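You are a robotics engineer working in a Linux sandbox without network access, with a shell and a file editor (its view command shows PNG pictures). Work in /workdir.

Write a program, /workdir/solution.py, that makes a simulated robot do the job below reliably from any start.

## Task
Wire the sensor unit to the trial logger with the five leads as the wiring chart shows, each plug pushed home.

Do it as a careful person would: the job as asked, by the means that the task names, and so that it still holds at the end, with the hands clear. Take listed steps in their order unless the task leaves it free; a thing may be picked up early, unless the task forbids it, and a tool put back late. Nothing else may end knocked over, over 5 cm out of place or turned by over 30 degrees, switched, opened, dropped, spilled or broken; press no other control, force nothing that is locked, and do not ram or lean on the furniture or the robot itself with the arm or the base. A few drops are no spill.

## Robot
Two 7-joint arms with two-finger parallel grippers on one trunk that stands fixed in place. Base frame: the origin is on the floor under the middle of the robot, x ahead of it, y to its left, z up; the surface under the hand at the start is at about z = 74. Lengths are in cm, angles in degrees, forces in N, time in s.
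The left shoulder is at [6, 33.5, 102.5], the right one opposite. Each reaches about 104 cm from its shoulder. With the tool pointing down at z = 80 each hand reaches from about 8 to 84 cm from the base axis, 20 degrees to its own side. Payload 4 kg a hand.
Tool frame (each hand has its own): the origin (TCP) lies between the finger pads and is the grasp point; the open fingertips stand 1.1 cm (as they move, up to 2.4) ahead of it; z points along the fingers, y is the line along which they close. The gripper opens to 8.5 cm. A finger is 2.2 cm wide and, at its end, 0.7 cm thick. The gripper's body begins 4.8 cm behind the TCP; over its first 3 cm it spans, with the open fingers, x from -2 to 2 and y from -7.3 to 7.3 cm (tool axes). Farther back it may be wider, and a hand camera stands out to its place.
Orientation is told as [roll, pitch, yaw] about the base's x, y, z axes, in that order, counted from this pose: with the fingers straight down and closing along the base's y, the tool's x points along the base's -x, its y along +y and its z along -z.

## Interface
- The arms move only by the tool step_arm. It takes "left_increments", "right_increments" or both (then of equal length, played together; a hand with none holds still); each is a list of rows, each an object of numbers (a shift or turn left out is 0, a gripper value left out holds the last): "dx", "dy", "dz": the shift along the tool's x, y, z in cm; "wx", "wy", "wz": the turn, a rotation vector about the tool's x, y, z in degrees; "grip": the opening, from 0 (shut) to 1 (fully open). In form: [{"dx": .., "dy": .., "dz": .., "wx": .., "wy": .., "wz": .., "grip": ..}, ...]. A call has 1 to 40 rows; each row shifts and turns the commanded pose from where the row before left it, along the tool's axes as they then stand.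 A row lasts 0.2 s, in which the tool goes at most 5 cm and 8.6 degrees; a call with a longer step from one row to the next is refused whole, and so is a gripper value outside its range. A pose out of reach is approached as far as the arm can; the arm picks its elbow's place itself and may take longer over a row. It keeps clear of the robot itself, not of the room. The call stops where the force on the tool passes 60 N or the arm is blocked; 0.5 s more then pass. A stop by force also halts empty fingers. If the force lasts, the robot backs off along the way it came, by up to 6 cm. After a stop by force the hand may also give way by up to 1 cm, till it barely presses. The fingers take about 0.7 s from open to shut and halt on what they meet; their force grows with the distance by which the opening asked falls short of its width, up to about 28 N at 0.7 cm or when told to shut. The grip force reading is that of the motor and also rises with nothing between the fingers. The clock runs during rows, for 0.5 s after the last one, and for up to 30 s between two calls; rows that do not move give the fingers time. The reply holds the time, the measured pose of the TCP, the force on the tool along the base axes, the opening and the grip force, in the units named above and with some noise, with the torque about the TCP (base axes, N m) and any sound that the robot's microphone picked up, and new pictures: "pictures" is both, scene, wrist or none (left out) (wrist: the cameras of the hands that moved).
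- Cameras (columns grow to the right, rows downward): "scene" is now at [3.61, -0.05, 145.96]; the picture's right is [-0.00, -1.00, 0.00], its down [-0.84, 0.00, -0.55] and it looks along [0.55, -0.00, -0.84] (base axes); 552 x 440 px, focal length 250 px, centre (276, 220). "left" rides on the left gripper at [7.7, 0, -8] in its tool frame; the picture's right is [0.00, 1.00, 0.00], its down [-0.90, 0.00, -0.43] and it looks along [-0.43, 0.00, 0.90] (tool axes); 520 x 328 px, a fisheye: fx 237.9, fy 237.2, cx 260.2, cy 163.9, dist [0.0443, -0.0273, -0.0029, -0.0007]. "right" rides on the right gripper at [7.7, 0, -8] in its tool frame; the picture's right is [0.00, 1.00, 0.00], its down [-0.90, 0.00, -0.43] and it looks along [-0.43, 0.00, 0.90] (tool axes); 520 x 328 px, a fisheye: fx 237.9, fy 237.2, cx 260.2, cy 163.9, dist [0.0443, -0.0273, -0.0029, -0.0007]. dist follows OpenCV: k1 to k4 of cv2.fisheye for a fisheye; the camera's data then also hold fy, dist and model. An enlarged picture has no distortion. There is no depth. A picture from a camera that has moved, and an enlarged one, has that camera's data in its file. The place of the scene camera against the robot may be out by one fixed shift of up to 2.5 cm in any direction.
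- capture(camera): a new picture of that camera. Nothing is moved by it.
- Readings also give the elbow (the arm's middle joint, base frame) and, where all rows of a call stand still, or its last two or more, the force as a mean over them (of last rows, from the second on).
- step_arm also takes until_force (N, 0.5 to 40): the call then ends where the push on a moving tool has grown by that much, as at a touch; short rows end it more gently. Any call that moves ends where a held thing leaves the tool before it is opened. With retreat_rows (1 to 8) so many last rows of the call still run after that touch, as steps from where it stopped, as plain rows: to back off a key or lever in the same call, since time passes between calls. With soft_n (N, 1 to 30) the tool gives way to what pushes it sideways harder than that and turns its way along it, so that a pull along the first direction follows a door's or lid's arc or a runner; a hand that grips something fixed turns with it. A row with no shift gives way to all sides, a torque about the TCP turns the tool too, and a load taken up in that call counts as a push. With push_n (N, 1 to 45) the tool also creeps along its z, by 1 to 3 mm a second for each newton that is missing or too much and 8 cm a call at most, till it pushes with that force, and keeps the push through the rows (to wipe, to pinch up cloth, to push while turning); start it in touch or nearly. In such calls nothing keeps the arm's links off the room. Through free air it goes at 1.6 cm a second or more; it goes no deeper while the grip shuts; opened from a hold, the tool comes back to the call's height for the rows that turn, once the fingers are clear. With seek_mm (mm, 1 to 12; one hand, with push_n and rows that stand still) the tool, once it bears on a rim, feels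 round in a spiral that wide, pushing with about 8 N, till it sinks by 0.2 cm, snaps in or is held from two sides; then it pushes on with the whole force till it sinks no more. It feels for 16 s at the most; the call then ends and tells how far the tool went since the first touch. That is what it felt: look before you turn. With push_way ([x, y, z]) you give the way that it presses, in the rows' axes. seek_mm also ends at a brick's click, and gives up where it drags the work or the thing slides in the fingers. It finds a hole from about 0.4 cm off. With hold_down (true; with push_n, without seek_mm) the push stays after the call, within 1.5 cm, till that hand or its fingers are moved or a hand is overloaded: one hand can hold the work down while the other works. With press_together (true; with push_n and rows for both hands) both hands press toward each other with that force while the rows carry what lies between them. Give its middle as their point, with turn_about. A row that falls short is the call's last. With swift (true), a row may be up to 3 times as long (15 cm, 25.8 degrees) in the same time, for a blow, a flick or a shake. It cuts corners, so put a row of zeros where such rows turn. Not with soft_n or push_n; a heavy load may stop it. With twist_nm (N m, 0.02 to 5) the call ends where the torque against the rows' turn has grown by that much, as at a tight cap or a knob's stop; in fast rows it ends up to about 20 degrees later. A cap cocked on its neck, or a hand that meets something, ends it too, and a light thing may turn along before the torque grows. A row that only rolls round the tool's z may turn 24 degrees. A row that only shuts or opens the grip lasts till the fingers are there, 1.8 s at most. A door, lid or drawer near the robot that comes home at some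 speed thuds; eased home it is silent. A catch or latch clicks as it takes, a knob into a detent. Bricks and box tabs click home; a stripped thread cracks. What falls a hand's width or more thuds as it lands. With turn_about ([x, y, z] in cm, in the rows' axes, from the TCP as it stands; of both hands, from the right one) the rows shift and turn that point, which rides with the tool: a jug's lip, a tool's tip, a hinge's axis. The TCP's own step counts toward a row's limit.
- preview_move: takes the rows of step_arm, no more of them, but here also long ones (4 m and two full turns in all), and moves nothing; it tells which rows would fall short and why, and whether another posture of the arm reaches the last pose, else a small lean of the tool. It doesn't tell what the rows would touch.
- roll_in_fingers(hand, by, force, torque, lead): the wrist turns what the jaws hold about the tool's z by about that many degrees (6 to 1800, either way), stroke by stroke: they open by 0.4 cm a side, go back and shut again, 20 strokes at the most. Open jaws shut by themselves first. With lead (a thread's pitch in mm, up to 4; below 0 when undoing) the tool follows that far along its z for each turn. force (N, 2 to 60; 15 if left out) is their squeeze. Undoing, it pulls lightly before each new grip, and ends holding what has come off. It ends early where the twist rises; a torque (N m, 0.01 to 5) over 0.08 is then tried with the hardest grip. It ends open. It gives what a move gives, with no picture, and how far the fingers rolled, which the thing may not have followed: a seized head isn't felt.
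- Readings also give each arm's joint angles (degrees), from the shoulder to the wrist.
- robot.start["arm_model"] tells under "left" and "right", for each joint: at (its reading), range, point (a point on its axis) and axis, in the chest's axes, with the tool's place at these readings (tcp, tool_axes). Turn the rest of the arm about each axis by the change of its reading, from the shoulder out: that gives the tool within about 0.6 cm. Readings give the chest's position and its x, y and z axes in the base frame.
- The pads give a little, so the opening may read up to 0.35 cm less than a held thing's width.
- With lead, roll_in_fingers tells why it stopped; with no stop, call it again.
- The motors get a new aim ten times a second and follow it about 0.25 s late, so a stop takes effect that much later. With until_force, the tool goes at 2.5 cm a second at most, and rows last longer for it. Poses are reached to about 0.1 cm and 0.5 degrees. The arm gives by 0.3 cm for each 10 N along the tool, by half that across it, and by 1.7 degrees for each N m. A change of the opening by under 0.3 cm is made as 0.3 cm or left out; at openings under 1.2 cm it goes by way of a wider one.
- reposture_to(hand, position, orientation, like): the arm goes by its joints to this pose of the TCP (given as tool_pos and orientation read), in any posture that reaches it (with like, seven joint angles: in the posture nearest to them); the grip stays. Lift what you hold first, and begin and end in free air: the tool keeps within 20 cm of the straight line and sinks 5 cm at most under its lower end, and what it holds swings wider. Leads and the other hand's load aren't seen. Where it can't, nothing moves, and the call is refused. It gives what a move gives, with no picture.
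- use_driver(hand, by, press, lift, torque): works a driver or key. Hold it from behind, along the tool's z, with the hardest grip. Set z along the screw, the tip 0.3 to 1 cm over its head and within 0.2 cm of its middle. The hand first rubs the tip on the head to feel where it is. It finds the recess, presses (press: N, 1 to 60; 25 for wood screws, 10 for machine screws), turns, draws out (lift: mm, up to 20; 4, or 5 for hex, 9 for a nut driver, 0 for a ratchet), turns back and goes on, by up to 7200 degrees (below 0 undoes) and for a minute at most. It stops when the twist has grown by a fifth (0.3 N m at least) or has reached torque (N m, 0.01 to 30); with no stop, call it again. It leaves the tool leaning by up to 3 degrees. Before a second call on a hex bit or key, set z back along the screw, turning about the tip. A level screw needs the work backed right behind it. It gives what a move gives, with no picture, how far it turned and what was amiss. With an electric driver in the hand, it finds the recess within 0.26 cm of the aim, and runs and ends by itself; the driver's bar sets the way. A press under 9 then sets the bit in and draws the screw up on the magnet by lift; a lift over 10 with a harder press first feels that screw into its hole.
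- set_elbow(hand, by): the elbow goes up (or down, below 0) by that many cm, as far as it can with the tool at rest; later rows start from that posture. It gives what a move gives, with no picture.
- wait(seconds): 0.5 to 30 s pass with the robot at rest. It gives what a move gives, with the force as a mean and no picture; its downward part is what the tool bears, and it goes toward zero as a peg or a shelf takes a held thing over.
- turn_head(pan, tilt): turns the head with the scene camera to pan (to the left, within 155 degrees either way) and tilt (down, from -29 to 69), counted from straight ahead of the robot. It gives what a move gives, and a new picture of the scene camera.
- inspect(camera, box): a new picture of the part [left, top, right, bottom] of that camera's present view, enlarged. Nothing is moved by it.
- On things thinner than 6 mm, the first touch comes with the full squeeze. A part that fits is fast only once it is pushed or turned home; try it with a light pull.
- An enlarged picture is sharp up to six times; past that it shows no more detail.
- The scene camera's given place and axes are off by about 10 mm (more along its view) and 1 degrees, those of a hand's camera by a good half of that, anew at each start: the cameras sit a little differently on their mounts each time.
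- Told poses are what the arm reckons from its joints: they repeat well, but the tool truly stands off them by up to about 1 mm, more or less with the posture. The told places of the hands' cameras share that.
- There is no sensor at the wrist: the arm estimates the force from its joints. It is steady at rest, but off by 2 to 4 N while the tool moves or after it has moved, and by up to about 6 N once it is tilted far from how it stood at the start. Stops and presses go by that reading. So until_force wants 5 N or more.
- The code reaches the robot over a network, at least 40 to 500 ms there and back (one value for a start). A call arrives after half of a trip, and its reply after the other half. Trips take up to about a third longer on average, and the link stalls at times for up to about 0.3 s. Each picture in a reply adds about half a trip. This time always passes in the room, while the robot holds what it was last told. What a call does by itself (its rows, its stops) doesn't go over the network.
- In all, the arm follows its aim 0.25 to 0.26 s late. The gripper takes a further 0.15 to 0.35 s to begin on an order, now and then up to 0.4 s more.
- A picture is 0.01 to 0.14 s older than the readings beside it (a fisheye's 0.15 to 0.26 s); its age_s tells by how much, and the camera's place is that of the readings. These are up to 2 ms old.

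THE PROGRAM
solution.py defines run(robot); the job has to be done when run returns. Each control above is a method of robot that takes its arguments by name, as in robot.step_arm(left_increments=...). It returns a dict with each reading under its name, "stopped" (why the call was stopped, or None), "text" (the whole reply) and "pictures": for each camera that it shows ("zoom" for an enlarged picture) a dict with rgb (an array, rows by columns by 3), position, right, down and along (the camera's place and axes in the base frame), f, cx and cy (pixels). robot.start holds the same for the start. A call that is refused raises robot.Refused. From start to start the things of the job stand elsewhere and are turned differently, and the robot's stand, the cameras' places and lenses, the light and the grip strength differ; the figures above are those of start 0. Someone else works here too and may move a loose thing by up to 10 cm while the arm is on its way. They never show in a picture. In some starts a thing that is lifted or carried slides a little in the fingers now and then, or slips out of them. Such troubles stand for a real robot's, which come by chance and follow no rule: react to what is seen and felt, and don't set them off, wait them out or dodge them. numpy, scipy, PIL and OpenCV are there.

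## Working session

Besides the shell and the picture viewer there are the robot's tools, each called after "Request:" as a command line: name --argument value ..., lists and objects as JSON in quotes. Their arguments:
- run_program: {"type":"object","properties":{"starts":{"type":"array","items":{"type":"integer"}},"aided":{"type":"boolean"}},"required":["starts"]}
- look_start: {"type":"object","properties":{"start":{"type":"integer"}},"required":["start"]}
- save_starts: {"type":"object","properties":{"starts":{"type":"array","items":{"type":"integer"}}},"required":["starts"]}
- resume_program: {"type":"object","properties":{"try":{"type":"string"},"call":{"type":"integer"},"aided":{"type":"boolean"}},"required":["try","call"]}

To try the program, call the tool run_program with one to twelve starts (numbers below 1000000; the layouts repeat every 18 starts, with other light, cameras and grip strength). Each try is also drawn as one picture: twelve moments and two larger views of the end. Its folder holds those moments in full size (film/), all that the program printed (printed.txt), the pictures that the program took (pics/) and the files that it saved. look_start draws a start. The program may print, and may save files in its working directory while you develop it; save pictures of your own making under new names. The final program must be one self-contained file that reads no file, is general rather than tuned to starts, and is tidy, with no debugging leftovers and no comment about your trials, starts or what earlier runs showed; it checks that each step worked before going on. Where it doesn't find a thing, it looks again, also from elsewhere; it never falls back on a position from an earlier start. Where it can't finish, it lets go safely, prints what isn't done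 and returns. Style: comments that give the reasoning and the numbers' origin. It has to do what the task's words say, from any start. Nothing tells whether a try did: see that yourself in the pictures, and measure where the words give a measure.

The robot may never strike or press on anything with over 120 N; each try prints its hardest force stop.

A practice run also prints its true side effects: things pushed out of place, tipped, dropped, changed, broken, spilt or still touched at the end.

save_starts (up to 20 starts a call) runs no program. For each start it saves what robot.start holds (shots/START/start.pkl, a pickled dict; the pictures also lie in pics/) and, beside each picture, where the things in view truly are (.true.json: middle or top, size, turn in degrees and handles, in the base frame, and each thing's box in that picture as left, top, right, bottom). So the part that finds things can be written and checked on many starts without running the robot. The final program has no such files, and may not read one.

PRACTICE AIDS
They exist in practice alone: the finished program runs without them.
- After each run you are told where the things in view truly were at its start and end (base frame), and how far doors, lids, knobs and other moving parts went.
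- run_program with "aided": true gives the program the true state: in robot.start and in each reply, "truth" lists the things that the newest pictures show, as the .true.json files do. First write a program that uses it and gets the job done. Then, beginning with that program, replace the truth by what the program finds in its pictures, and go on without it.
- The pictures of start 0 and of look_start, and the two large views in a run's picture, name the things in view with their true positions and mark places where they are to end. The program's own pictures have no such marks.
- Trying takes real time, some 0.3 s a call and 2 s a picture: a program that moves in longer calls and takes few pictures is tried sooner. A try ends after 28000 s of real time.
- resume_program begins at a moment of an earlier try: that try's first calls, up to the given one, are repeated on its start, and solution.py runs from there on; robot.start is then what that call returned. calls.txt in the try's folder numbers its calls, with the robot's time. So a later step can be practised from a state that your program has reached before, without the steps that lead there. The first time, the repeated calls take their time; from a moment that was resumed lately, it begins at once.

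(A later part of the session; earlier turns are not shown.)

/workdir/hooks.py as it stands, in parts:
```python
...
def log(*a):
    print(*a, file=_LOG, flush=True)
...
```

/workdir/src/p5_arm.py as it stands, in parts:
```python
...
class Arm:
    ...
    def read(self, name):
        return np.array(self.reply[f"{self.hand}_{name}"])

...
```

Request:
run_program --starts '[385530,500010,501018,502026,503034,504006,500012,501020,502028,500001,501009,502017]'

```text
start 385530: the program ran to its end; ended at 397 s after 212 calls; force stops 0; side effects: none; picture: runs/054_start385530/film.png
truly, at the start (base frame, cm): red lead middle [44.9, -5.0, 74.3]; red plug middle [45.5, 19.7, 74.7], turned 0.0 degrees; red plug middle [43.1, -29.7, 74.7], turned 178.0 degrees; blue lead middle [56.0, -2.2, 74.3]; blue plug middle [55.2, 22.7, 74.7], turned -179.0 degrees; blue plug middle [56.9, -27.0, 74.7], turned 2.0 degrees; yellow lead middle [36.8, 6.1, 74.3]; yellow plug middle [37.2, 30.9, 74.7], turned 179.0 degrees; yellow plug middle [36.5, -18.8, 74.7], turned 0.0 degrees; green lead middle [61.6, 15.5, 74.3]; green plug middle [65.0, 40.2, 74.7], turned 169.0 degrees; green plug middle [58.1, -9.1, 74.7], turned -6.0 degrees; white lead middle [45.3, 6.3, 74.3]; white plug middle [41.3, 30.8, 74.7], turned -173.0 degrees; white plug middle [48.3, -18.4, 74.7], turned 1.0 degrees; trial logger middle [67.2, -6.8, 76.4], turned -89.0 degrees
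truly, at the end (base frame, cm): red lead middle [44.9, -5.0, 74.3]; red plug middle [45.5, 19.7, 74.7], turned 0.0 degrees; red plug middle [43.1, -29.7, 74.7], turned 178.0 degrees; blue lead middle [55.9, -2.1, 74.3]; blue plug middle [55.1, 22.7, 74.7], turned 2.0 degrees; blue plug middle [56.7, -27.0, 74.7], turned -180.0 degrees; yellow lead middle [36.8, 6.1, 74.3]; yellow plug middle [37.2, 30.9, 74.7], turned 179.0 degrees; yellow plug middle [36.5, -18.8, 74.7], turned 0.0 degrees; green lead middle [52.6, 16.2, 74.6]; green plug middle [61.3, 38.9, 74.7], turned -22.0 degrees; green plug middle [40.6, -5.5, 74.7], turned 154.0 degrees; white lead middle [45.3, 6.3, 74.3]; white plug middle [41.3, 30.8, 74.7], turned -173.0 degrees; white plug middle [48.3, -18.4, 74.7], turned 1.0 degrees
Setback: the box did not tip.
Setback: the box did not tip.

start 500010: the program ran to its end; ended at 534 s after 274 calls; force stops 0; side effects: none; picture: runs/054_start500010/film.png
truly, at the start (base frame, cm): red lead middle [44.9, -5.0, 74.3]; red plug middle [45.5, 19.7, 74.7], turned 0.0 degrees; red plug middle [43.1, -29.7, 74.7], turned 178.0 degrees; blue lead middle [56.0, -2.2, 74.3]; blue plug middle [55.2, 22.7, 74.7], turned -179.0 degrees; blue plug middle [56.9, -27.1, 74.7], turned 2.0 degrees; yellow lead middle [36.8, 6.0, 74.3]; yellow plug middle [37.2, 30.9, 74.7], turned 179.0 degrees; yellow plug middle [36.5, -18.9, 74.7], turned 0.0 degrees; green lead middle [61.6, 15.5, 74.3]; green plug middle [65.0, 40.2, 74.7], turned 169.0 degrees; green plug middle [58.1, -9.2, 74.7], turned -6.0 degrees; white lead middle [45.3, 6.2, 74.3]; white plug middle [41.3, 30.8, 74.7], turned -173.0 degrees; white plug middle [48.3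, -18.5, 74.7], turned 1.0 degrees; trial logger middle [67.2, -6.9, 76.4], turned -89.0 degrees
truly, at the end (base frame, cm): red lead middle [44.9, -5.0, 74.3]; red plug middle [45.6, 19.7, 74.7], turned 12.0 degrees; red plug middle [43.3, -29.7, 74.7], turned 10.0 degrees; blue lead middle [56.0, -2.2, 74.3]; blue plug middle [55.0, 22.7, 74.7], turned 2.0 degrees; blue plug middle [56.7, -27.1, 74.7], turned -179.0 degrees; yellow lead middle [36.8, 6.0, 74.3]; yellow plug middle [37.2, 30.9, 74.7], turned 179.0 degrees; yellow plug middle [36.5, -18.9, 74.7], turned 0.0 degrees; green lead middle [53.0, 18.0, 74.6]; green plug middle [60.9, 41.2, 74.7], turned -16.0 degrees; green plug middle [42.2, -4.2, 74.7], turned 161.0 degrees; white lead middle [45.3, 6.2, 74.3]; white plug middle [41.2, 30.8, 74.7], turned -173.0 degrees; white plug middle [48.3, -18.5, 74.7], turned 2.0 degrees
Setback: the box did not tip.
Setback: the box did not tip.
Setback: the box did not tip.

start 501018: the program ran to its end; ended at 285 s after 149 calls; force stops 0; side effects: none; picture: runs/054_start501018/film.png
truly, at the start (base frame, cm): red lead middle [44.9, -5.0, 74.3]; red plug middle [45.5, 19.7, 74.7], turned 0.0 degrees; red plug middle [43.1, -29.7, 74.7], turned 178.0 degrees; blue lead middle [56.0, -2.2, 74.3]; blue plug middle [55.2, 22.7, 74.7], turned -179.0 degrees; blue plug middle [56.9, -27.0, 74.7], turned 2.0 degrees; yellow lead middle [36.8, 6.1, 74.3]; yellow plug middle [37.2, 30.9, 74.7], turned 179.0 degrees; yellow plug middle [36.5, -18.8, 74.7], turned 0.0 degrees; green lead middle [61.6, 15.5, 74.3]; green plug middle [65.0, 40.2, 74.7], turned 169.0 degrees; green plug middle [58.1, -9.1, 74.7], turned -6.0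 degrees; white lead middle [45.3, 6.3, 74.3]; white plug middle [41.3, 30.8, 74.7], turned -173.0 degrees; white plug middle [48.3, -18.4, 74.7], turned 1.0 degrees; trial logger middle [67.2, -6.8, 76.4], turned -89.0 degrees
truly, at the end (base frame, cm): red lead middle [44.9, -5.0, 74.3]; red plug middle [45.5, 19.7, 74.7], turned 0.0 degrees; red plug middle [43.1, -29.7, 74.7], turned 178.0 degrees; blue lead middle [56.0, -2.1, 74.3]; blue plug middle [54.9, 22.7, 74.7], turned 2.0 degrees; blue plug middle [56.7, -27.0, 74.7], turned -179.0 degrees; yellow lead middle [36.8, 6.1, 74.3]; yellow plug middle [37.2, 30.9, 74.7], turned 179.0 degrees; yellow plug middle [36.5, -18.8, 74.7], turned 0.0 degrees; green lead middle [51.9, 18.5, 74.9]; green plug middle [60.4, 41.5, 74.7], turned -15.0 degrees; green plug middle [38.6, -2.4, 74.7], turned 145.0 degrees; white lead middle [45.3, 6.3, 74.3]; white plug middle [41.3, 30.8, 74.7], turned -173.0 degrees; white plug middle [48.3, -18.4, 74.7], turned 1.0 degrees
Setback: the box did not tip.

start 502026: the program ran to its end; ended at 284 s after 147 calls; force stops 0; side effects: none; picture: runs/054_start502026/film.png
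truly, at the start (base frame, cm): red lead middle [44.9, -5.0, 74.3]; red plug middle [45.5, 19.7, 74.7], turned 0.0 degrees; red plug middle [43.1, -29.7, 74.7], turned 178.0 degrees; blue lead middle [56.0, -2.2, 74.3]; blue plug middle [55.2, 22.7, 74.7], turned -179.0 degrees; blue plug middle [56.9, -27.0, 74.7], turned 2.0 degrees; yellow lead middle [36.8, 6.1, 74.3]; yellow plug middle [37.2, 30.9, 74.7], turned 179.0 degrees; yellow plug middle [36.5, -18.8, 74.7], turned 0.0 degrees; green lead middle [61.6, 15.5, 74.3]; green plug middle [65.0, 40.2, 74.7], turned 169.0 degrees; green plug middle [58.1, -9.1, 74.7], turned -6.0 degrees; white lead middle [45.3, 6.3, 74.3]; white plug middle [41.3, 30.8, 74.7], turned -173.0 degrees; white plug middle [48.3, -18.4, 74.7], turned 1.0 degrees; sensor unit middle [65.1, 18.2, 76.5], turned -90.0 degrees
truly, at the end (base frame, cm): red lead middle [44.9, -5.0, 74.3]; red plug middle [45.5, 19.7, 74.7], turned 0.0 degrees; red plug middle [43.1, -29.7, 74.7], turned 178.0 degrees; blue lead middle [56.0, -2.1, 74.3]; blue plug middle [54.9, 22.7, 74.7], turned 2.0 degrees; blue plug middle [56.7, -27.0, 74.7], turned -179.0 degrees; yellow lead middle [36.8, 6.1, 74.3]; yellow plug middle [37.2, 30.9, 74.7], turned 179.0 degrees; yellow plug middle [36.5, -18.8, 74.7], turned 0.0 degrees; green lead middle [51.8, 18.7, 74.9]; green plug middle [60.4, 41.6, 74.7], turned -17.0 degrees; green plug middle [38.8, -2.4, 74.7], turned 147.0 degrees; white lead middle [45.3, 6.3, 74.3]; white plug middle [41.2, 30.8, 74.7], turned -173.0 degrees; white plug middle [48.3, -18.4, 74.7], turned 1.0 degrees
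Setback: the box did not tip.

start 503034: the program ran to its end; ended at 244 s after 113 calls; force stops 0; side effects: none; picture: runs/054_start503034/film.png
truly, at the start (base frame, cm): red lead middle [44.9, -5.0, 74.3]; red plug middle [45.5, 19.7, 74.7], turned 0.0 degrees; red plug middle [43.1, -29.7, 74.7], turned 178.0 degrees; blue lead middle [56.0, -2.2, 74.3]; blue plug middle [55.2, 22.7, 74.7], turned -179.0 degrees; blue plug middle [56.9, -27.1, 74.7], turned 2.0 degrees; yellow lead middle [36.8, 6.0, 74.3]; yellow plug middle [37.2, 30.9, 74.7], turned 179.0 degrees; yellow plug middle [36.5, -18.9, 74.7], turned 0.0 degrees; green lead middle [61.6, 15.5, 74.3]; green plug middle [65.0, 40.2, 74.7], turned 169.0 degrees; green plug middle [58.1, -9.2, 74.7], turned -6.0 degrees; white lead middle [45.3, 6.2, 74.3]; white plug middle [41.3, 30.8, 74.7], turned -173.0 degrees; white plug middle [48.3, -18.5, 74.7], turned 1.0 degrees; sensor unit middle [65.1, 18.2, 76.5], turned -90.0 degrees
truly, at the end (base frame, cm): red lead middle [44.9, -5.0, 74.3]; red plug middle [45.5, 19.7, 74.7], turned 0.0 degrees; red plug middle [43.1, -29.7, 74.7], turned 178.0 degrees; blue lead middle [56.0, -2.2, 74.3]; blue plug middle [55.2, 22.7, 74.7], turned 180.0 degrees; blue plug middle [56.9, -27.1, 74.7], turned 2.0 degrees; yellow lead middle [36.8, 6.0, 74.3]; yellow plug middle [37.2, 30.9, 74.7], turned 179.0 degrees; yellow plug middle [36.5, -18.9, 74.7], turned 0.0 degrees; green lead middle [52.5, 15.9, 74.6]; green plug middle [60.5, 38.8, 74.7], turned -11.0 degrees; green plug middle [40.4, -5.6, 74.7], turned 157.0 degrees; white lead middle [45.3, 6.2, 74.3]; white plug middle [41.3, 30.8, 74.7], turned -173.0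 degrees; white plug middle [48.3, -18.5, 74.7], turned 1.0 degrees

start 504006: the program ran to its end; ended at 277 s after 144 calls; force stops 0; side effects: none; picture: runs/054_start504006/film.png
truly, at the start (base frame, cm): red lead middle [44.9, -5.0, 74.3]; red plug middle [45.5, 19.7, 74.7], turned 0.0 degrees; red plug middle [43.1, -29.7, 74.7], turned 178.0 degrees; blue lead middle [56.0, -2.2, 74.3]; blue plug middle [55.2, 22.7, 74.7], turned -179.0 degrees; blue plug middle [56.9, -27.1, 74.7], turned 2.0 degrees; yellow lead middle [36.8, 6.0, 74.3]; yellow plug middle [37.2, 30.9, 74.7], turned 179.0 degrees; yellow plug middle [36.5, -18.9, 74.7], turned 0.0 degrees; green lead middle [61.6, 15.5, 74.3]; green plug middle [65.0, 40.2, 74.7], turned 169.0 degrees; green plug middle [58.1, -9.2, 74.7], turned -6.0 degrees; white lead middle [45.3, 6.2, 74.3]; white plug middle [41.3, 30.8, 74.7], turned -173.0 degrees; white plug middle [48.3, -18.5, 74.7], turned 1.0 degrees; sensor unit middle [65.1, 18.2, 76.5], turned -90.0 degrees
truly, at the end (base frame, cm): red lead middle [44.9, -5.0, 74.3]; red plug middle [45.5, 19.7, 74.7], turned 0.0 degrees; red plug middle [43.1, -29.7, 74.7], turned 178.0 degrees; blue lead middle [56.0, -2.2, 74.3]; blue plug middle [55.0, 22.7, 74.7], turned 2.0 degrees; blue plug middle [56.7, -27.1, 74.7], turned -179.0 degrees; yellow lead middle [36.8, 6.0, 74.3]; yellow plug middle [37.2, 30.9, 74.7], turned 179.0 degrees; yellow plug middle [36.5, -18.9, 74.7], turned 0.0 degrees; green lead middle [52.0, 18.6, 74.9]; green plug middle [60.6, 41.5, 74.7], turned -16.0 degrees; green plug middle [38.9, -2.4, 74.7], turned 148.0 degrees; white lead middle [45.3, 6.2, 74.3]; white plug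 middle [41.2, 30.8, 74.7], turned -173.0 degrees; white plug middle [48.3, -18.5, 74.7], turned 1.0 degrees
Setback: the box did not tip.

start 500012: the program ran to its end; ended at 369 s after 205 calls; force stops 0; side effects: none; picture: runs/054_start500012/film.png
truly, at the start (base frame, cm): red lead middle [46.1, -6.6, 74.3]; red plug middle [42.3, 18.0, 74.7], turned 1.0 degrees; red plug middle [49.2, -31.4, 74.7], turned -173.0 degrees; blue lead middle [58.1, -1.5, 74.2]; blue plug middle [54.6, 23.2, 74.7], turned -172.0 degrees; blue plug middle [61.8, -26.1, 75.0], turned 53.0 degrees; yellow lead middle [31.9, 2.7, 74.3]; yellow plug middle [31.2, 27.6, 74.7], turned -179.0 degrees; yellow plug middle [32.7, -22.2, 74.7], turned 2.0 degrees; green lead middle [50.3, 14.2, 74.3]; green plug middle [48.3, 39.0, 74.7], turned -176.0 degrees; green plug middle [52.4, -10.6, 74.7], turned 5.0 degrees; white lead middle [43.5, 13.9, 74.3]; white plug middle [43.5, 38.8, 74.7], turned 180.0 degrees; white plug middle [43.5, -10.9, 74.7], turned 0.0 degrees; trial logger middle [62.7, -9.5, 76.5], turned -92.0 degrees
truly, at the end (base frame, cm): red lead middle [46.1, -6.6, 74.3]; red plug middle [42.3, 18.0, 74.7], turned 1.0 degrees; red plug middle [49.2, -31.4, 74.7], turned -173.0 degrees; blue lead middle [53.0, -2.5, 74.3]; blue plug middle [48.8, 21.9, 74.7], turned -59.0 degrees; blue plug middle [55.2, -27.2, 74.7], turned 116.0 degrees; yellow lead middle [31.9, 2.7, 74.3]; yellow plug middle [31.2, 27.6, 74.7], turned -179.0 degrees; yellow plug middle [32.7, -22.2, 74.7], turned 2.0 degrees; green lead middle [50.3, 14.2, 74.3]; green plug middle [48.2, 39.0, 74.7], turned 60.0 degrees; green plug middle [52.3, -10.6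, 74.7], turned 138.0 degrees; white lead middle [43.5, 13.9, 74.3]; white plug middle [43.5, 38.8, 74.7], turned 180.0 degrees; white plug middle [43.5, -10.9, 74.7], turned 0.0 degrees
Setback: the box did not tip.
Setback: the box did not tip.

start 501020: the program ran to its end; ended at 352 s after 173 calls; force stops 0; side effects: none; picture: runs/054_start501020/film.png
truly, at the start (base frame, cm): red lead middle [46.1, -6.6, 74.3]; red plug middle [42.3, 18.0, 74.7], turned 1.0 degrees; red plug middle [49.2, -31.4, 74.7], turned -173.0 degrees; blue lead middle [58.1, -1.5, 74.2]; blue plug middle [54.6, 23.2, 74.7], turned -172.0 degrees; blue plug middle [61.8, -26.1, 75.0], turned 53.0 degrees; yellow lead middle [31.9, 2.7, 74.3]; yellow plug middle [31.2, 27.6, 74.7], turned -179.0 degrees; yellow plug middle [32.7, -22.2, 74.7], turned 2.0 degrees; green lead middle [50.3, 14.2, 74.3]; green plug middle [48.3, 39.0, 74.7], turned -176.0 degrees; green plug middle [52.4, -10.6, 74.7], turned 5.0 degrees; white lead middle [43.5, 13.9, 74.3]; white plug middle [43.5, 38.8, 74.7], turned 180.0 degrees; white plug middle [43.5, -10.9, 74.7], turned 0.0 degrees; sensor unit middle [62.7, 16.4, 76.4], turned -89.0 degrees
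truly, at the end (base frame, cm): red lead middle [46.1, -6.6, 74.3]; red plug middle [42.3, 18.0, 74.7], turned 1.0 degrees; red plug middle [49.2, -31.4, 74.7], turned -173.0 degrees; blue lead middle [48.0, 0.3, 74.8]; blue plug middle [35.1, 21.6, 74.7], turned 26.0 degrees; blue plug middle [57.4, -22.0, 74.7], turned -162.0 degrees; yellow lead middle [31.9, 2.7, 74.3]; yellow plug middle [31.2, 27.6, 74.7], turned -179.0 degrees; yellow plug middle [32.7, -22.2, 74.7], turned 2.0 degrees; green lead middle [50.5, 14.3, 74.3]; green plug middle [48.2, 39.0, 74.7], turned 31.0 degrees; green plug middle [52.3, -10.6, 74.7], turned -178.0 degrees; white lead middle [43.5, 13.9, 74.3]; white plug middle [43.4, 38.8, 74.7], turned 159.0 degrees; white plug middle [43.4, -11.0, 74.7], turned 15.0 degrees

start 502028: the program ran to its end; ended at 260 s after 139 calls; force stops 0; side effects: none; picture: runs/054_start502028/film.png
truly, at the start (base frame, cm): red lead middle [46.1, -6.6, 74.3]; red plug middle [42.3, 18.0, 74.7], turned 1.0 degrees; red plug middle [49.2, -31.4, 74.7], turned -173.0 degrees; blue lead middle [58.1, -1.5, 74.2]; blue plug middle [54.6, 23.2, 74.7], turned -172.0 degrees; blue plug middle [61.8, -26.1, 75.0], turned 53.0 degrees; yellow lead middle [31.9, 2.7, 74.3]; yellow plug middle [31.2, 27.6, 74.7], turned -179.0 degrees; yellow plug middle [32.6, -22.2, 74.7], turned 2.0 degrees; green lead middle [50.3, 14.2, 74.3]; green plug middle [48.3, 39.0, 74.7], turned -176.0 degrees; green plug middle [52.4, -10.7, 74.7], turned 5.0 degrees; white lead middle [43.5, 13.9, 74.3]; white plug middle [43.5, 38.8, 74.7], turned 180.0 degrees; white plug middle [43.5, -11.0, 74.7], turned 0.0 degrees; sensor unit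 middle [62.7, 16.4, 76.4], turned -89.0 degrees
truly, at the end (base frame, cm): red lead middle [46.1, -6.6, 74.3]; red plug middle [42.3, 18.0, 74.7], turned 1.0 degrees; red plug middle [49.2, -31.4, 74.7], turned -173.0 degrees; blue lead middle [55.1, -2.4, 74.3]; blue plug middle [54.3, 22.3, 74.7], turned 8.0 degrees; blue plug middle [53.4, -27.0, 74.7], turned 179.0 degrees; yellow lead middle [31.9, 2.7, 74.3]; yellow plug middle [31.2, 27.6, 74.7], turned -179.0 degrees; yellow plug middle [32.6, -22.2, 74.7], turned 2.0 degrees; green lead middle [50.3, 14.2, 74.3]; green plug middle [48.3, 39.0, 74.7], turned -176.0 degrees; green plug middle [52.4, -10.7, 74.7], turned 5.0 degrees; white lead middle [43.5, 13.9, 74.3]; white plug middle [43.5, 38.8, 74.7], turned 180.0 degrees; white plug middle [43.5, -11.0, 74.7], turned 0.0 degrees
Setback: the box did not tip.

start 500001: the program ran to its end; ended at 311 s after 144 calls; force stops 0; side effects: none; picture: runs/054_start500001/film.png
truly, at the start (base frame, cm): red lead middle [43.4, -16.3, 74.3]; red plug middle [42.8, 8.5, 74.7], turned -179.0 degrees; red plug middle [44.0, -41.2, 74.7], turned 2.0 degrees; blue lead middle [59.0, -14.7, 74.3]; blue plug middle [53.8, 9.7, 74.7], turned 13.0 degrees; blue plug middle [63.9, -39.1, 74.7], turned -170.0 degrees; yellow lead middle [29.9, -5.7, 74.3]; yellow plug middle [30.3, 19.2, 74.7], turned 179.0 degrees; yellow plug middle [29.5, -30.6, 74.7], turned 1.0 degrees; green lead middle [39.5, -14.8, 74.3]; green plug middle [40.7, 10.1, 74.7], turned 174.0 degrees; green plug middle [39.4, -39.7, 74.7], turned 0.0 degrees; white lead middle [37.0, 0.4, 74.3]; white plug middle [37.3, 25.2, 74.7], turned 177.0 degrees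; white plug middle [30.3, -23.1, 74.8], turned 20.0 degrees; sensor unit middle [62.8, 6.9, 76.4], turned -89.0 degrees
truly, at the end (base frame, cm): red lead middle [43.4, -16.3, 74.3]; red plug middle [42.8, 8.5, 74.7], turned -179.0 degrees; red plug middle [44.0, -41.2, 74.7], turned 2.0 degrees; blue lead middle [50.0, -14.3, 74.3]; blue plug middle [47.6, 10.1, 74.7], turned 4.0 degrees; blue plug middle [47.4, -38.8, 74.7], turned 167.0 degrees; yellow lead middle [29.9, -5.7, 74.3]; yellow plug middle [30.3, 19.2, 74.7], turned 179.0 degrees; yellow plug middle [29.5, -30.6, 74.7], turned 1.0 degrees; green lead middle [39.5, -14.8, 74.3]; green plug middle [40.7, 10.1, 74.7], turned 174.0 degrees; green plug middle [39.4, -39.7, 74.7], turned 0.0 degrees; white lead middle [37.0, 0.4, 74.3]; white plug middle [37.3, 25.2, 74.7], turned 177.0 degrees; white plug middle [30.3, -23.1, 74.8], turned 20.0 degrees

start 501009: the program ran to its end; ended at 510 s after 268 calls; force stops 0; side effects: none; picture: runs/054_start501009/film.png
truly, at the start (base frame, cm): red lead middle [43.4, -16.3, 74.3]; red plug middle [42.8, 8.5, 74.7], turned -179.0 degrees; red plug middle [44.0, -41.2, 74.7], turned 2.0 degrees; blue lead middle [59.0, -14.7, 74.3]; blue plug middle [53.8, 9.7, 74.7], turned 13.0 degrees; blue plug middle [63.9, -39.1, 74.7], turned -170.0 degrees; yellow lead middle [29.9, -5.7, 74.3]; yellow plug middle [30.3, 19.2, 74.7], turned 179.0 degrees; yellow plug middle [29.5, -30.6, 74.7], turned 1.0 degrees; green lead middle [39.5, -14.8, 74.3]; green plug middle [40.7, 10.1, 74.7], turned 174.0 degrees; green plug middle [39.4, -39.7, 74.7], turned 0.0 degrees; white lead middle [37.0, 0.4, 74.3]; white plug middle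 [37.3, 25.2, 74.7], turned 177.0 degrees; white plug middle [30.3, -23.1, 74.8], turned 20.0 degrees; trial logger middle [59.3, -18.4, 76.5], turned -87.0 degrees
truly, at the end (base frame, cm): red lead middle [43.4, -16.3, 74.3]; red plug middle [42.8, 8.5, 74.7], turned -179.0 degrees; red plug middle [44.0, -41.2, 74.7], turned 2.0 degrees; blue lead middle [58.9, -16.2, 74.3]; blue plug middle [51.8, 7.4, 74.7], turned -163.0 degrees; blue plug middle [64.3, -40.3, 74.7], turned 27.0 degrees; yellow lead middle [29.9, -5.7, 74.3]; yellow plug middle [30.3, 19.2, 74.7], turned 179.0 degrees; yellow plug middle [29.5, -30.6, 74.7], turned 1.0 degrees; green lead middle [39.5, -14.8, 74.3]; green plug middle [40.7, 10.1, 74.7], turned 174.0 degrees; green plug middle [39.4, -39.7, 74.7], turned 0.0 degrees; white lead middle [37.0, 0.4, 74.3]; white plug middle [37.3, 25.2, 74.7], turned 177.0 degrees; white plug middle [30.3, -23.1, 74.8], turned 20.0 degrees
Setback: the box did not tip.
Setback: the box did not tip.
Setback: the box did not tip.
Setback: the box did not tip.

start 502017: the program ran to its end; ended at 448 s after 253 calls; force stops 0; side effects: none; picture: runs/054_start502017/film.png
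truly, at the start (base frame, cm): red lead middle [43.4, -16.3, 74.3]; red plug middle [42.8, 8.5, 74.7], turned -179.0 degrees; red plug middle [44.0, -41.2, 74.7], turned 2.0 degrees; blue lead middle [59.0, -14.7, 74.3]; blue plug middle [53.8, 9.7, 74.7], turned 13.0 degrees; blue plug middle [63.9, -39.1, 74.7], turned -170.0 degrees; yellow lead middle [29.9, -5.7, 74.3]; yellow plug middle [30.3, 19.2, 74.7], turned 179.0 degrees; yellow plug middle [29.5, -30.6, 74.7], turned 1.0 degrees; green lead middle [39.5, -14.8, 74.3]; green plug middle [40.7, 10.1, 74.7], turned 174.0 degrees; green plug middle [39.4, -39.7, 74.7], turned 0.0 degrees; white lead middle [37.0, 0.4, 74.3]; white plug middle [37.3, 25.2, 74.7], turned 177.0 degrees; white plug middle [30.3, -23.1, 74.8], turned 20.0 degrees; trial logger middle [59.3, -18.4, 76.5], turned -87.0 degrees
truly, at the end (base frame, cm): red lead middle [43.4, -16.3, 74.3]; red plug middle [42.8, 8.5, 74.7], turned -179.0 degrees; red plug middle [44.0, -41.2, 74.7], turned 2.0 degrees; blue lead middle [55.7, -14.8, 74.3]; blue plug middle [54.3, 9.0, 74.7], turned 13.0 degrees; blue plug middle [46.9, -37.2, 74.7], turned 159.0 degrees; yellow lead middle [29.9, -5.7, 74.3]; yellow plug middle [30.3, 19.2, 74.7], turned 179.0 degrees; yellow plug middle [29.5, -30.6, 74.7], turned 1.0 degrees; green lead middle [39.5, -14.8, 74.3]; green plug middle [40.7, 10.1, 74.7], turned 174.0 degrees; green plug middle [39.4, -39.7, 74.7], turned 0.0 degrees; white lead middle [37.0, 0.4, 74.3]; white plug middle [37.3, 25.2, 74.7], turned 177.0 degrees; white plug middle [30.3, -23.1, 74.8], turned 20.0 degrees
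Setback: the right arm did not get where it was sent.
Setback: the right arm did not get where it was sent.
Setback: the right arm did not get where it was sent.
Setback: the box did not tip.
Setback: the right arm did not get where it was sent.
```

```bash
cd /workdir && cat > tips.py <<'EOF'
import glob,re,sys
import numpy as np
for f in sorted(glob.glob(f'/workdir/runs/{sys.argv[1]}_*/log.txt')):
    L=open(f).read().split('\n')
    for i,l in enumerate(L):
        if l.startswith('!!') and 'tip_box' not in l: print('   ',l)
        if l.startswith('>> tip_box'):
            seq=[]
            for m in L[i+1:]:
                if 'tip_box' in m: seq.append(m[:40]); break
                g=re.search(r' step t\S+ \w \[(.*?)\] o(\S+) F\[(.*?)\]',m)
                if g:
                    F=np.array(eval(g[3])); P=eval(g[1])
                    if len(seq)==1: F0=F; P0=P
                    if len(seq)>=2: seq.append('%.1f:%.0f/%.0f'%(P[0]-P0[0],F[2]-F0[2],np.degrees(np.arctan2(np.hypot(*(F-F0)[:2]),(F-F0)[2]))))
                    else: seq.append('')
                    o=g[2]
            print(f.split('/')[3],l[11:],o,' '.join(seq[2:]))
EOF
python3 tips.py 054
```

```text
054_start385530 [right 0] -32.1,-0.3 -0.0:6/14 0.1:10/18 0.2:14/19 0.3:20/25 0.3:24/29 0.4:29/29 0.5:31/29 0.6:35/27 1.0:34/20 1.8:-1/130 !! tip_box the box did not tip
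    !! shift the box did not tip
    !! try_freeing the box did not tip
054_start385530 [left 0] -17.1,0.2 0.1:6/21 0.1:11/25 0.2:16/28 0.2:22/26 0.3:28/26 0.3:34/25 0.5:38/21 1.1:39/10 1.6:40/5   = tip_box [-0.6,-0.0,3.08]
054_start385530 [right 0] -32.0,0.1 0.0:6/10 0.2:10/16 0.2:15/22 0.3:18/27 0.4:22/25 0.4:26/27 0.4:30/26 0.5:33/25 0.7:37/19 1.3:1/71   = tip_box [-0.6,-0.0,3.48]
054_start385530 [left 0] -15.8,-0.1 0.1:6/19 0.1:12/19 0.2:17/23 0.2:22/24 0.4:27/23 0.8:30/18 1.3:32/11   = tip_box [-0.9,0.01,2.23]
054_start385530 [right 0] -32.0,-0.9 0.0:4/36 0.1:8/28 0.1:12/28 0.1:17/26 0.1:22/26 0.1:25/24 0.2:29/26 0.2:32/26 0.2:36/27 0.3:39/24 0.9:-1/102 1.0:1/74 1.1:3/49 !! tip_box the box did not tip
    !! shift the box did not tip
    !! try_freeing the box did not tip
054_start500001 [left 1] -31.7,3.5 0.0:5/23 0.0:10/8 0.1:15/17 0.2:20/19 0.3:24/22 0.3:29/26 0.3:33/25 0.4:37/26 0.8:41/17 1.4:40/8   = tip_box [-0.9,-0.05,3.43]
054_start500001 [right 1] -16.7,3.1 0.0:5/7 0.2:9/7 0.2:15/19 0.4:22/21 0.5:27/20 0.6:33/21 1.2:34/14 1.9:36/5   = tip_box [-1.05,-0.06,2.6]
054_start500001 [right 1] -17.1,3.1 0.0:4/19 0.0:12/27 0.0:16/25 0.0:23/24 0.1:29/26 0.1:36/25 0.3:41/22 1.0:41/13 1.6:42/3   = tip_box [-0.6,-0.03,3.08]
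054_start500010 [right 0] -32.0,0.0 0.1:5/29 0.1:8/22 0.2:13/27 0.2:16/27 0.2:22/27 0.2:26/28 0.2:31/29 0.3:35/29 0.3:38/28 0.6:40/24 1.2:-1/116 !! tip_box the box did not tip
    !! shift the box did not tip
    !! try_freeing the box did not tip
054_start500010 [left 0] -16.9,1.1 0.1:6/17 0.1:12/26 0.1:17/27 0.2:24/24 0.3:30/27 0.4:34/24 0.7:38/18 1.3:37/10 1.9:38/1   = tip_box [-0.75,-0.01,3.05]
054_start500010 [right 0] -32.4,0.2 0.1:4/27 0.2:8/15 0.2:13/27 0.2:17/28 0.2:22/27 0.2:26/28 0.2:30/28 0.2:34/26 0.2:37/26 0.4:41/24 1.1:-1/110 1.2:1/71 1.3:4/34 !! tip_box the box did not tip
    !! shift the box did not tip
    !! try_freeing the box did not tip
054_start500010 [left 0] -16.7,0.5 -0.0:5/9 0.0:12/24 0.1:18/25 0.1:23/26 0.2:28/25 0.2:34/24 0.8:35/16 1.4:37/8   = tip_box [-0.75,-0.01,2.65]
054_start500010 [right 0] -31.6,0.2 0.0:4/24 0.2:7/10 0.2:11/25 0.2:16/25 0.4:20/26 0.4:24/28 0.5:28/24 0.6:31/25 1.0:32/18 1.5:-2/141 !! tip_box the box did not tip
    !! shift the box did not tip
    !! try_freeing the box did not tip
054_start500010 [left 0] -16.4,0.6 0.1:6/21 0.1:13/10 0.1:18/18 0.2:25/23 0.4:29/20 0.9:31/13 1.4:32/4   = tip_box [-0.9,-0.01,2.23]
054_start500010 [right 0] -32.0,-0.5 0.1:4/12 0.3:7/17 0.3:11/26 0.3:16/22 0.4:19/26 0.5:23/26 0.5:27/26 0.5:31/23 1.1:31/16 1.6:31/8   = tip_box [-0.75,-0.01,3.45]
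054_start500012 [left 0] -16.7,1.7 -0.1:6/15 -0.1:11/23 0.1:17/24 0.1:24/29 0.1:28/28 0.1:34/26 0.4:39/22 1.0:38/13 1.7:39/4   = tip_box [-0.75,-0.02,3.05]
054_start500012 [right 0] -31.5,1.4 0.0:5/44 0.0:10/33 0.0:15/25 0.1:19/30 0.1:24/31 0.1:29/30 0.1:33/32 0.1:38/31 0.1:40/27 0.2:45/23 !! tip_box the box did not tip
    !! shift the box did not tip
    !! try_freeing the box did not tip
054_start500012 [left 0] -15.6,1.6 0.1:6/28 0.1:12/23 0.1:18/27 0.1:24/26 0.1:30/26 0.1:35/25 0.2:42/25 0.6:44/22 !! tip_box the box did not tip
    !! shift the box did not tip
    !! try_freeing the box did not tip
054_start500012 [right 0] -31.9,0.7 0.1:6/6 0.1:10/20 0.2:14/25 0.2:19/31 0.3:23/31 0.3:28/30 0.4:32/30 0.4:36/28 0.7:39/21 1.4:-1/107   = tip_box [-0.6,-0.02,3.48]
054_start500012 [left 1] -16.6,-1.9 0.0:6/17 0.1:11/24 0.2:15/25 0.3:20/29 0.3:25/30 0.3:29/28 0.5:32/25 1.0:33/17 1.5:34/11   = tip_box [-0.75,0.02,3.05]
054_start501009 [left 1] -31.0,3.5 0.1:4/13 0.1:9/18 0.2:14/27 0.2:18/28 0.2:22/26 0.2:27/27 0.2:34/27 0.2:37/27 0.2:42/27 0.3:46/26 !! tip_box the box did not tip
    !! shift the box did not tip
    !! try_freeing the box did not tip
054_start501009 [right 1] -17.3,3.3 0.1:4/16 0.1:11/25 0.1:18/27 0.1:24/25 0.1:30/25 0.1:35/27 0.2:42/26 1.0:42/12 1.7:42/6   = tip_box [-0.6,-0.04,3.08]
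054_start501009 [left 1] -31.3,3.6 0.0:4/28 0.0:8/22 0.0:14/29 0.1:18/31 0.1:23/26 0.1:28/27 0.1:32/25 0.1:38/28 0.1:42/27 0.2:45/26 !! tip_box the box did not tip
    !! shift the box did not tip
    !! try_freeing the box did not tip
054_start501009 [right 1] -17.3,3.5 0.1:6/31 0.1:12/26 0.1:19/23 0.2:24/26 0.2:30/24 0.2:37/26 0.5:43/19 1.3:43/9 1.9:42/5   = tip_box [-0.6,-0.04,3.08]
054_start501009 [left 1] -31.4,3.9 0.1:6/16 0.2:10/26 0.2:16/25 0.2:19/27 0.3:25/27 0.3:30/27 0.3:34/26 0.3:39/25 0.3:43/26 0.3:46/25 !! tip_box the box did not tip
    !! shift the box did not tip
    !! try_freeing the box did not tip
054_start501009 [right 1] -16.1,3.4 -0.1:6/20 -0.0:13/22 0.0:18/26 0.0:25/25 0.2:31/24 0.4:37/23 0.8:41/17 1.2:42/11   = tip_box [-0.9,-0.05,2.63]
054_start501009 [left 1] -31.0,3.7 0.1:4/18 0.2:11/24 0.2:14/24 0.3:19/29 0.3:23/28 0.3:28/28 0.3:32/26 0.3:37/26 0.4:42/26 0.4:46/25 !! tip_box the box did not tip
    !! shift the box did not tip
    !! try_freeing the box did not tip
054_start501018 [right 0] -31.9,-0.6 0.0:5/39 0.0:8/30 0.0:14/31 0.0:18/31 0.0:23/31 0.0:26/31 0.0:31/30 0.0:36/30 0.0:39/29 0.1:43/26 0.6:-1/123 0.6:5/40 0.6:10/20 0.7:14/25 0.7:17/26 !! tip_box the box did not tip
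    !! shift the box did not tip
    !! try_freeing the box did not tip
054_start501018 [left 0] -17.0,0.3 0.0:4/27 0.1:10/25 0.1:15/26 0.1:20/22 0.1:26/26 0.2:31/25 0.6:36/19 0.9:36/14 1.6:35/4   = tip_box [-0.75,-0.0,3.05]
054_start501018 [right 0] -31.4,0.0 0.1:5/15 0.2:10/13 0.3:13/26 0.4:17/18 0.5:21/21 0.6:24/21 0.8:27/23 1.1:30/19 1.5:32/12   = tip_box [-1.05,-0.01,3.0]
054_start501020 [left 0] -17.0,1.2 0.0:7/10 0.0:13/22 0.0:20/27 0.0:26/27 0.0:32/26 0.1:37/24 0.7:38/18 1.3:38/8   = tip_box [-0.6,-0.01,2.68]
054_start501020 [right 1] -16.5,-2.2 0.1:6/32 0.1:12/26 0.1:18/25 0.1:23/25 0.1:28/24 0.2:34/25 0.9:35/15 1.4:34/5   = tip_box [-0.6,0.02,2.68]
054_start501020 [left 1] -16.8,-1.5 0.1:6/17 0.2:9/14 0.3:16/28 0.3:20/26 0.3:25/26 0.3:30/26 0.3:33/25 0.5:37/23 1.1:39/15 1.8:-0/108   = tip_box [-0.6,0.02,3.48]
054_start501020 [right 1] -16.8,-2.2 0.1:6/25 0.1:12/32 0.1:17/29 0.1:23/27 0.3:27/25 0.6:29/18 1.2:29/12 1.6:31/8   = tip_box [-0.6,0.02,2.68]
054_start502017 [left 1] -32.0,3.8 0.2:5/7 0.2:10/24 0.2:14/29 0.3:19/28 0.3:24/28 0.3:28/28 0.3:33/26 0.3:38/24 0.3:43/28 0.9:43/23 1.8:-0/107   = tip_box [-0.6,-0.03,3.88]
054_start502017 [right 0] -15.0,2.2 0.0:-0/125 !! tip_box the right arm did not get whe
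    !! shift the right arm did not get where it was sent
    !! try_freeing the right arm did not get where it was sent
054_start502017 [left 1] -17.0,-20.2 0.0:6/17 0.1:13/24 0.2:16/28 0.2:19/27 0.2:22/27 0.2:28/26 0.3:33/27 0.4:38/23 0.8:37/17 1.4:0/87   = tip_box [-0.56,0.21,3.48]
054_start502017 [right 0] -15.2,1.6 0.0:0/90 !! tip_box the right arm did not get whe
    !! shift the right arm did not get where it was sent
    !! try_freeing the right arm did not get where it was sent
054_start502017 [right 0] -14.7,1.4 0.0:0/90 !! tip_box the right arm did not get whe
    !! shift the right arm did not get where it was sent
    !! try_freeing the right arm did not get where it was sent
054_start502017 [left 0] -14.9,1.0 0.0:7/21 0.0:13/27 0.0:18/27 0.1:25/28 0.1:29/27 0.1:35/28 0.1:40/27 0.1:46/25 !! tip_box the box did not tip
    !! shift the box did not tip
    !! try_freeing the box did not tip
054_start502017 [right 0] -14.8,1.8 -0.0:0/0 !! tip_box the right arm did not get whe
    !! shift the right arm did not get where it was sent
    !! try_freeing the right arm did not get where it was sent
054_start502026 [right 0] -32.3,-0.2 0.1:3/8 0.2:7/25 0.3:12/26 0.4:16/26 0.4:20/27 0.4:24/26 0.4:29/27 0.4:32/26 0.4:36/26 0.7:39/21 1.3:-0/106 !! tip_box the box did not tip
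    !! shift the box did not tip
    !! try_freeing the box did not tip
054_start502026 [left 0] -17.0,-0.2 0.0:4/9 0.0:11/29 0.0:16/22 0.1:22/28 0.1:28/26 0.1:33/25 0.5:36/21 1.0:39/13 1.5:39/7   = tip_box [-0.75,0.0,3.05]
054_start502026 [right 0] -31.9,-0.7 0.2:4/10 0.3:7/15 0.4:11/24 0.5:15/23 0.6:20/26 0.6:24/27 0.7:28/28 0.8:32/25 1.3:32/18 1.6:32/11   = tip_box [-0.9,0.0,3.43]
054_start502028 [left 0] -17.0,1.6 0.2:5/24 0.2:12/28 0.2:18/27 0.2:22/27 0.3:28/28 0.3:34/27 0.3:40/24 1.0:43/15 1.8:43/5   = tip_box [-0.45,-0.01,3.11]
054_start502028 [right 1] -15.3,-1.6 0.1:4/32 0.2:9/26 0.2:15/25 0.2:21/26 0.2:27/26 0.2:33/26 0.2:39/25 0.3:44/24 !! tip_box the box did not tip
    !! shift the box did not tip
    !! try_freeing the box did not tip
054_start502028 [left 1] -16.3,-1.6 0.2:7/20 0.3:12/20 0.3:17/30 0.3:22/29 0.3:27/28 0.3:32/28 0.3:37/28 0.5:41/26 0.7:45/21 1.5:43/12   = tip_box [-0.45,0.02,3.51]
054_start503034 [right 0] -31.9,0.1 -0.1:4/14 0.0:8/21 0.2:11/25 0.3:15/27 0.3:19/25 0.3:24/29 0.3:28/29 0.5:31/26 0.7:35/20 1.4:0/72   = tip_box [-0.75,-0.01,3.45]
054_start503034 [left 0] -17.0,0.9 -0.1:5/20 -0.0:11/28 -0.0:16/26 -0.0:22/25 0.1:26/25 0.1:32/26 0.4:36/18 1.1:36/6 1.4:39/2   = tip_box [-0.6,-0.01,3.08]
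054_start504006 [right 0] -31.8,-1.0 0.0:6/22 0.1:11/23 0.2:15/25 0.3:18/26 0.4:22/26 0.4:26/25 0.5:30/25 0.5:34/24 1.2:34/15 1.6:-2/143 !! tip_box the box did not tip
    !! shift the box did not tip
    !! try_freeing the box did not tip
054_start504006 [left 0] -16.6,-0.2 -0.1:7/19 -0.1:14/25 -0.0:19/24 -0.0:24/27 -0.0:29/26 0.1:35/23 0.7:36/15 1.2:37/7   = tip_box [-0.6,0.0,2.68]
054_start504006 [right 0] -32.0,-0.9 0.1:5/14 0.1:9/11 0.2:14/22 0.4:18/24 0.5:21/24 0.6:26/26 0.8:28/20 1.1:29/14 1.7:29/3   = tip_box [-1.05,0.01,3.0]
```

```bash
cd /workdir && ls && diff -ru keep/src_051 src | head -200
```

```text
after.py
build.sh
dev.py
e1.py
e2.py
e3.py
e4.py
e5.py
e_steps.py
ed.py
exp_base.py
feas.py
holdstat.py
hooks.py
iktest.py
keep
kin.py
last.py
lib0.py
log.txt
mkhold.py
mkres.py
mkrise.py
mont.py
pic.py
pics
probes.py
pushes.py
replay.py
res_.py
rises.py
rises2.py
runs
s.sh
seq.py
shots
show.sh
slides.py
solution.py
src
src_old1
src_old2
st1.py
st2.py
start0
summ.py
t_b.py
t_c2.py
t_c3.py
t_c4.py
t_cal.py
t_cal2.py
t_cal3.py
t_chart.py
t_col.py
t_find.py
t_free.py
t_free2.py
t_gap.py
t_hold.py
t_plan.py
t_plan2.py
t_plan3.py
t_plug.py
t_post.py
t_post2.py
t_r.py
t_rev.py
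t_ring.py
t_rise.py
t_rise2.py
t_route.py
t_sweep.py
t_tab.py
t_track.py
t_wall.py
tips.py
v
x_drop.py
x_first.py
x_lift.py
x_rake.py
diff -ru keep/src_051/p8_hands.py src/p8_hands.py
--- keep/src_051/p8_hands.py	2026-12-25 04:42:34.853219338 +0000
+++ src/p8_hands.py	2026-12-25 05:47:35.833338965 +0000
@@ -263,7 +263,7 @@
         return arm, held, np.r_[on_table[:3], arm.pose[3:]]
 
     # --- Shifting things on the table ----------------------------------------------------------
-    def plan_shift(self, plug, goal, over=None):
+    def plan_shift(self, plug, goal, arms, over=None):
         """The best way to move a plug to `goal` as (cost, arm, hold, route), or None. Holds that miss
         the other plugs are preferred, and after each setback the next group of them comes first."""
         def is_clear(held):
@@ -279,7 +279,7 @@
                 way = way_down(grasp) + way_across(grasp, pose_holding(held, goal), over)
                 if all(self.fits(pose, opening_for(held), 0.05)
                        for a, b in itertools.pairwise(way) for pose in between(a, b, 2, 15)):
-                    for arm in self.arms:
+                    for arm in arms:
                         cost, route = self.route_to(arm, way + [shifted(way[-1], 11 * UP)])
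                         if route:
                             plans.append((cost, arm, held, route))
@@ -299,15 +299,20 @@
         arm.grip(0)
         arm.swing(route, shifted(touch, 9 * UP))
         arm.go(shifted(touch, 0.5 * UP))
+        idle, pressed = arm.read("contact_force"), np.zeros(3)
         arm.move(shifted(touch, -0.4 * UP), stride=0.3)
-        way = heading(box.yaw + 90, 22 - 90)       # the fingertip would slip at 30 degrees
-        for pressed in np.arange(0.4, 5, 0.4):
-            arm.move(shifted(arm.pose, 0.4 * way), stride=0.2)
+        for _ in range(14):
+            # The fingertip would slip at 30 degrees. A stretched arm is stiffer lengthwise than
+            # downward, so its force leans more than its way does; it then goes straight down.
+            too_flat = elevation_of(arm.read("contact_force") - idle) < 90 - 25
+            step = 0.4 * (-UP if too_flat else heading(box.yaw + 90, 22 - 90))
+            arm.move(shifted(arm.pose, step), stride=0.2)
+            pressed += step
             _, back, up = box.local(arm.pose[:3]) - box.local(touch[:3])
             if up < -0.6 or arm.read("contact_force")[2] > 45:
                 break
             if back > 1.3:                         # the box then leans by about 10 degrees
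-                return -pressed * way
+                return -pressed
         raise Trouble("the box did not tip")
 
     def shift(self, plug, goal, plan, over, under):
diff -ru keep/src_051/p9_job.py src/p9_job.py
--- keep/src_051/p9_job.py	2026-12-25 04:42:34.853268625 +0000
+++ src/p9_job.py	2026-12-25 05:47:35.833675265 +0000
@@ -64,9 +64,11 @@
                 yield place
 
     def try_shift(self, plug, places, over=None, under=None):
-        """Moves a plug to the first of the places to which a hand can bring it."""
+        """Moves a plug to the first of the places to which a hand can bring it. If the other hand
+        has a box to tip, the plug is for the hand on its side of that box, so the arms do not cross."""
+        arms = [arm for arm in self.arms if under is None or arm.side * (plug.middle - self.boxes[under].middle)[1] > 0]
         for place in places:
-            plan = self.plan_shift(plug, place, over)
+            plan = self.plan_shift(plug, place, arms, over)
             if plan:
                 self.shift(plug, place, plan, over, under)
                 return True
@@ -141,7 +143,7 @@
         """Starts afresh with a lead whose other plug has got where it cannot be seen or taken."""
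         colour, plug = lead.colour, lead.plugs.get(which)
         if plug:
-            plan = self.plan_shift(plug, plug)
+            plan = self.plan_shift(plug, plug, self.arms)
             if not plan:
                 return False
             _, arm, held, route = plan
@@ -245,8 +247,9 @@
                    for lead in sorted(leads, key=first)) or self.recheck()
 
     def withdraw(self):
-        """Lets go, and takes both arms out of the head's view; the one nearer the robot goes first."""
-        for arm in sorted(self.arms, key=lambda arm: arm.pose[0]):
+        """Lets go, and takes both arms out of the head's view. The one nearer the robot goes first,
+        and gets a second turn in case the other was in its way."""
+        for arm in 2 * sorted(self.arms, key=lambda arm: arm.pose[0]):
             if arm.read("finger_force") > 2:
                 arm.grip(arm.read("width") + 1.2)
             if not arm.is_at(arm.rest_pose):
```

```bash
cd /workdir && cat build.sh && cat tips.py && cat x_first.py && wc -l src/*
```

```text
#!/bin/bash
cd /workdir
cat src/p*.py > solution.py
[ "$1" = final ] || cat hooks.py "$@" >> solution.py
python3 -c "import ast;ast.parse(open('/workdir/solution.py').read())" && wc -l solution.py
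import glob,re,sys
import numpy as np
for f in sorted(glob.glob(f'/workdir/runs/{sys.argv[1]}_*/log.txt')):
    L=open(f).read().split('\n')
    for i,l in enumerate(L):
        if l.startswith('!!') and 'tip_box' not in l: print('   ',l)
        if l.startswith('>> tip_box'):
            seq=[]
            for m in L[i+1:]:
                if 'tip_box' in m: seq.append(m[:40]); break
                g=re.search(r' step t\S+ \w \[(.*?)\] o(\S+) F\[(.*?)\]',m)
                if g:
                    F=np.array(eval(g[3])); P=eval(g[1])
                    if len(seq)==1: F0=F; P0=P
                    if len(seq)>=2: seq.append('%.1f:%.0f/%.0f'%(P[0]-P0[0],F[2]-F0[2],np.degrees(np.arctan2(np.hypot(*(F-F0)[:2]),(F-F0)[2]))))
                    else: seq.append('')
                    o=g[2]
            print(f.split('/')[3],l[11:],o,' '.join(seq[2:]))

_step = Job.step
def _step2(self):
    self.n_steps = getattr(self, "n_steps", 0) + 1
    if all(self.sight_lead(c).under is None for c in COLOURS) or self.n_steps > 7: return False
    return _step(self)
Job.step = _step2
Job.report = lambda self: None
   236 src/p1_base.py
   149 src/p2_box.py
   130 src/p3_plug.py
    84 src/p4_chart.py
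   254 src/p5_arm.py
   123 src/p6_table.py
   356 src/p7_bench.py
   344 src/p8_hands.py
   302 src/p9_job.py
  1978 total
```

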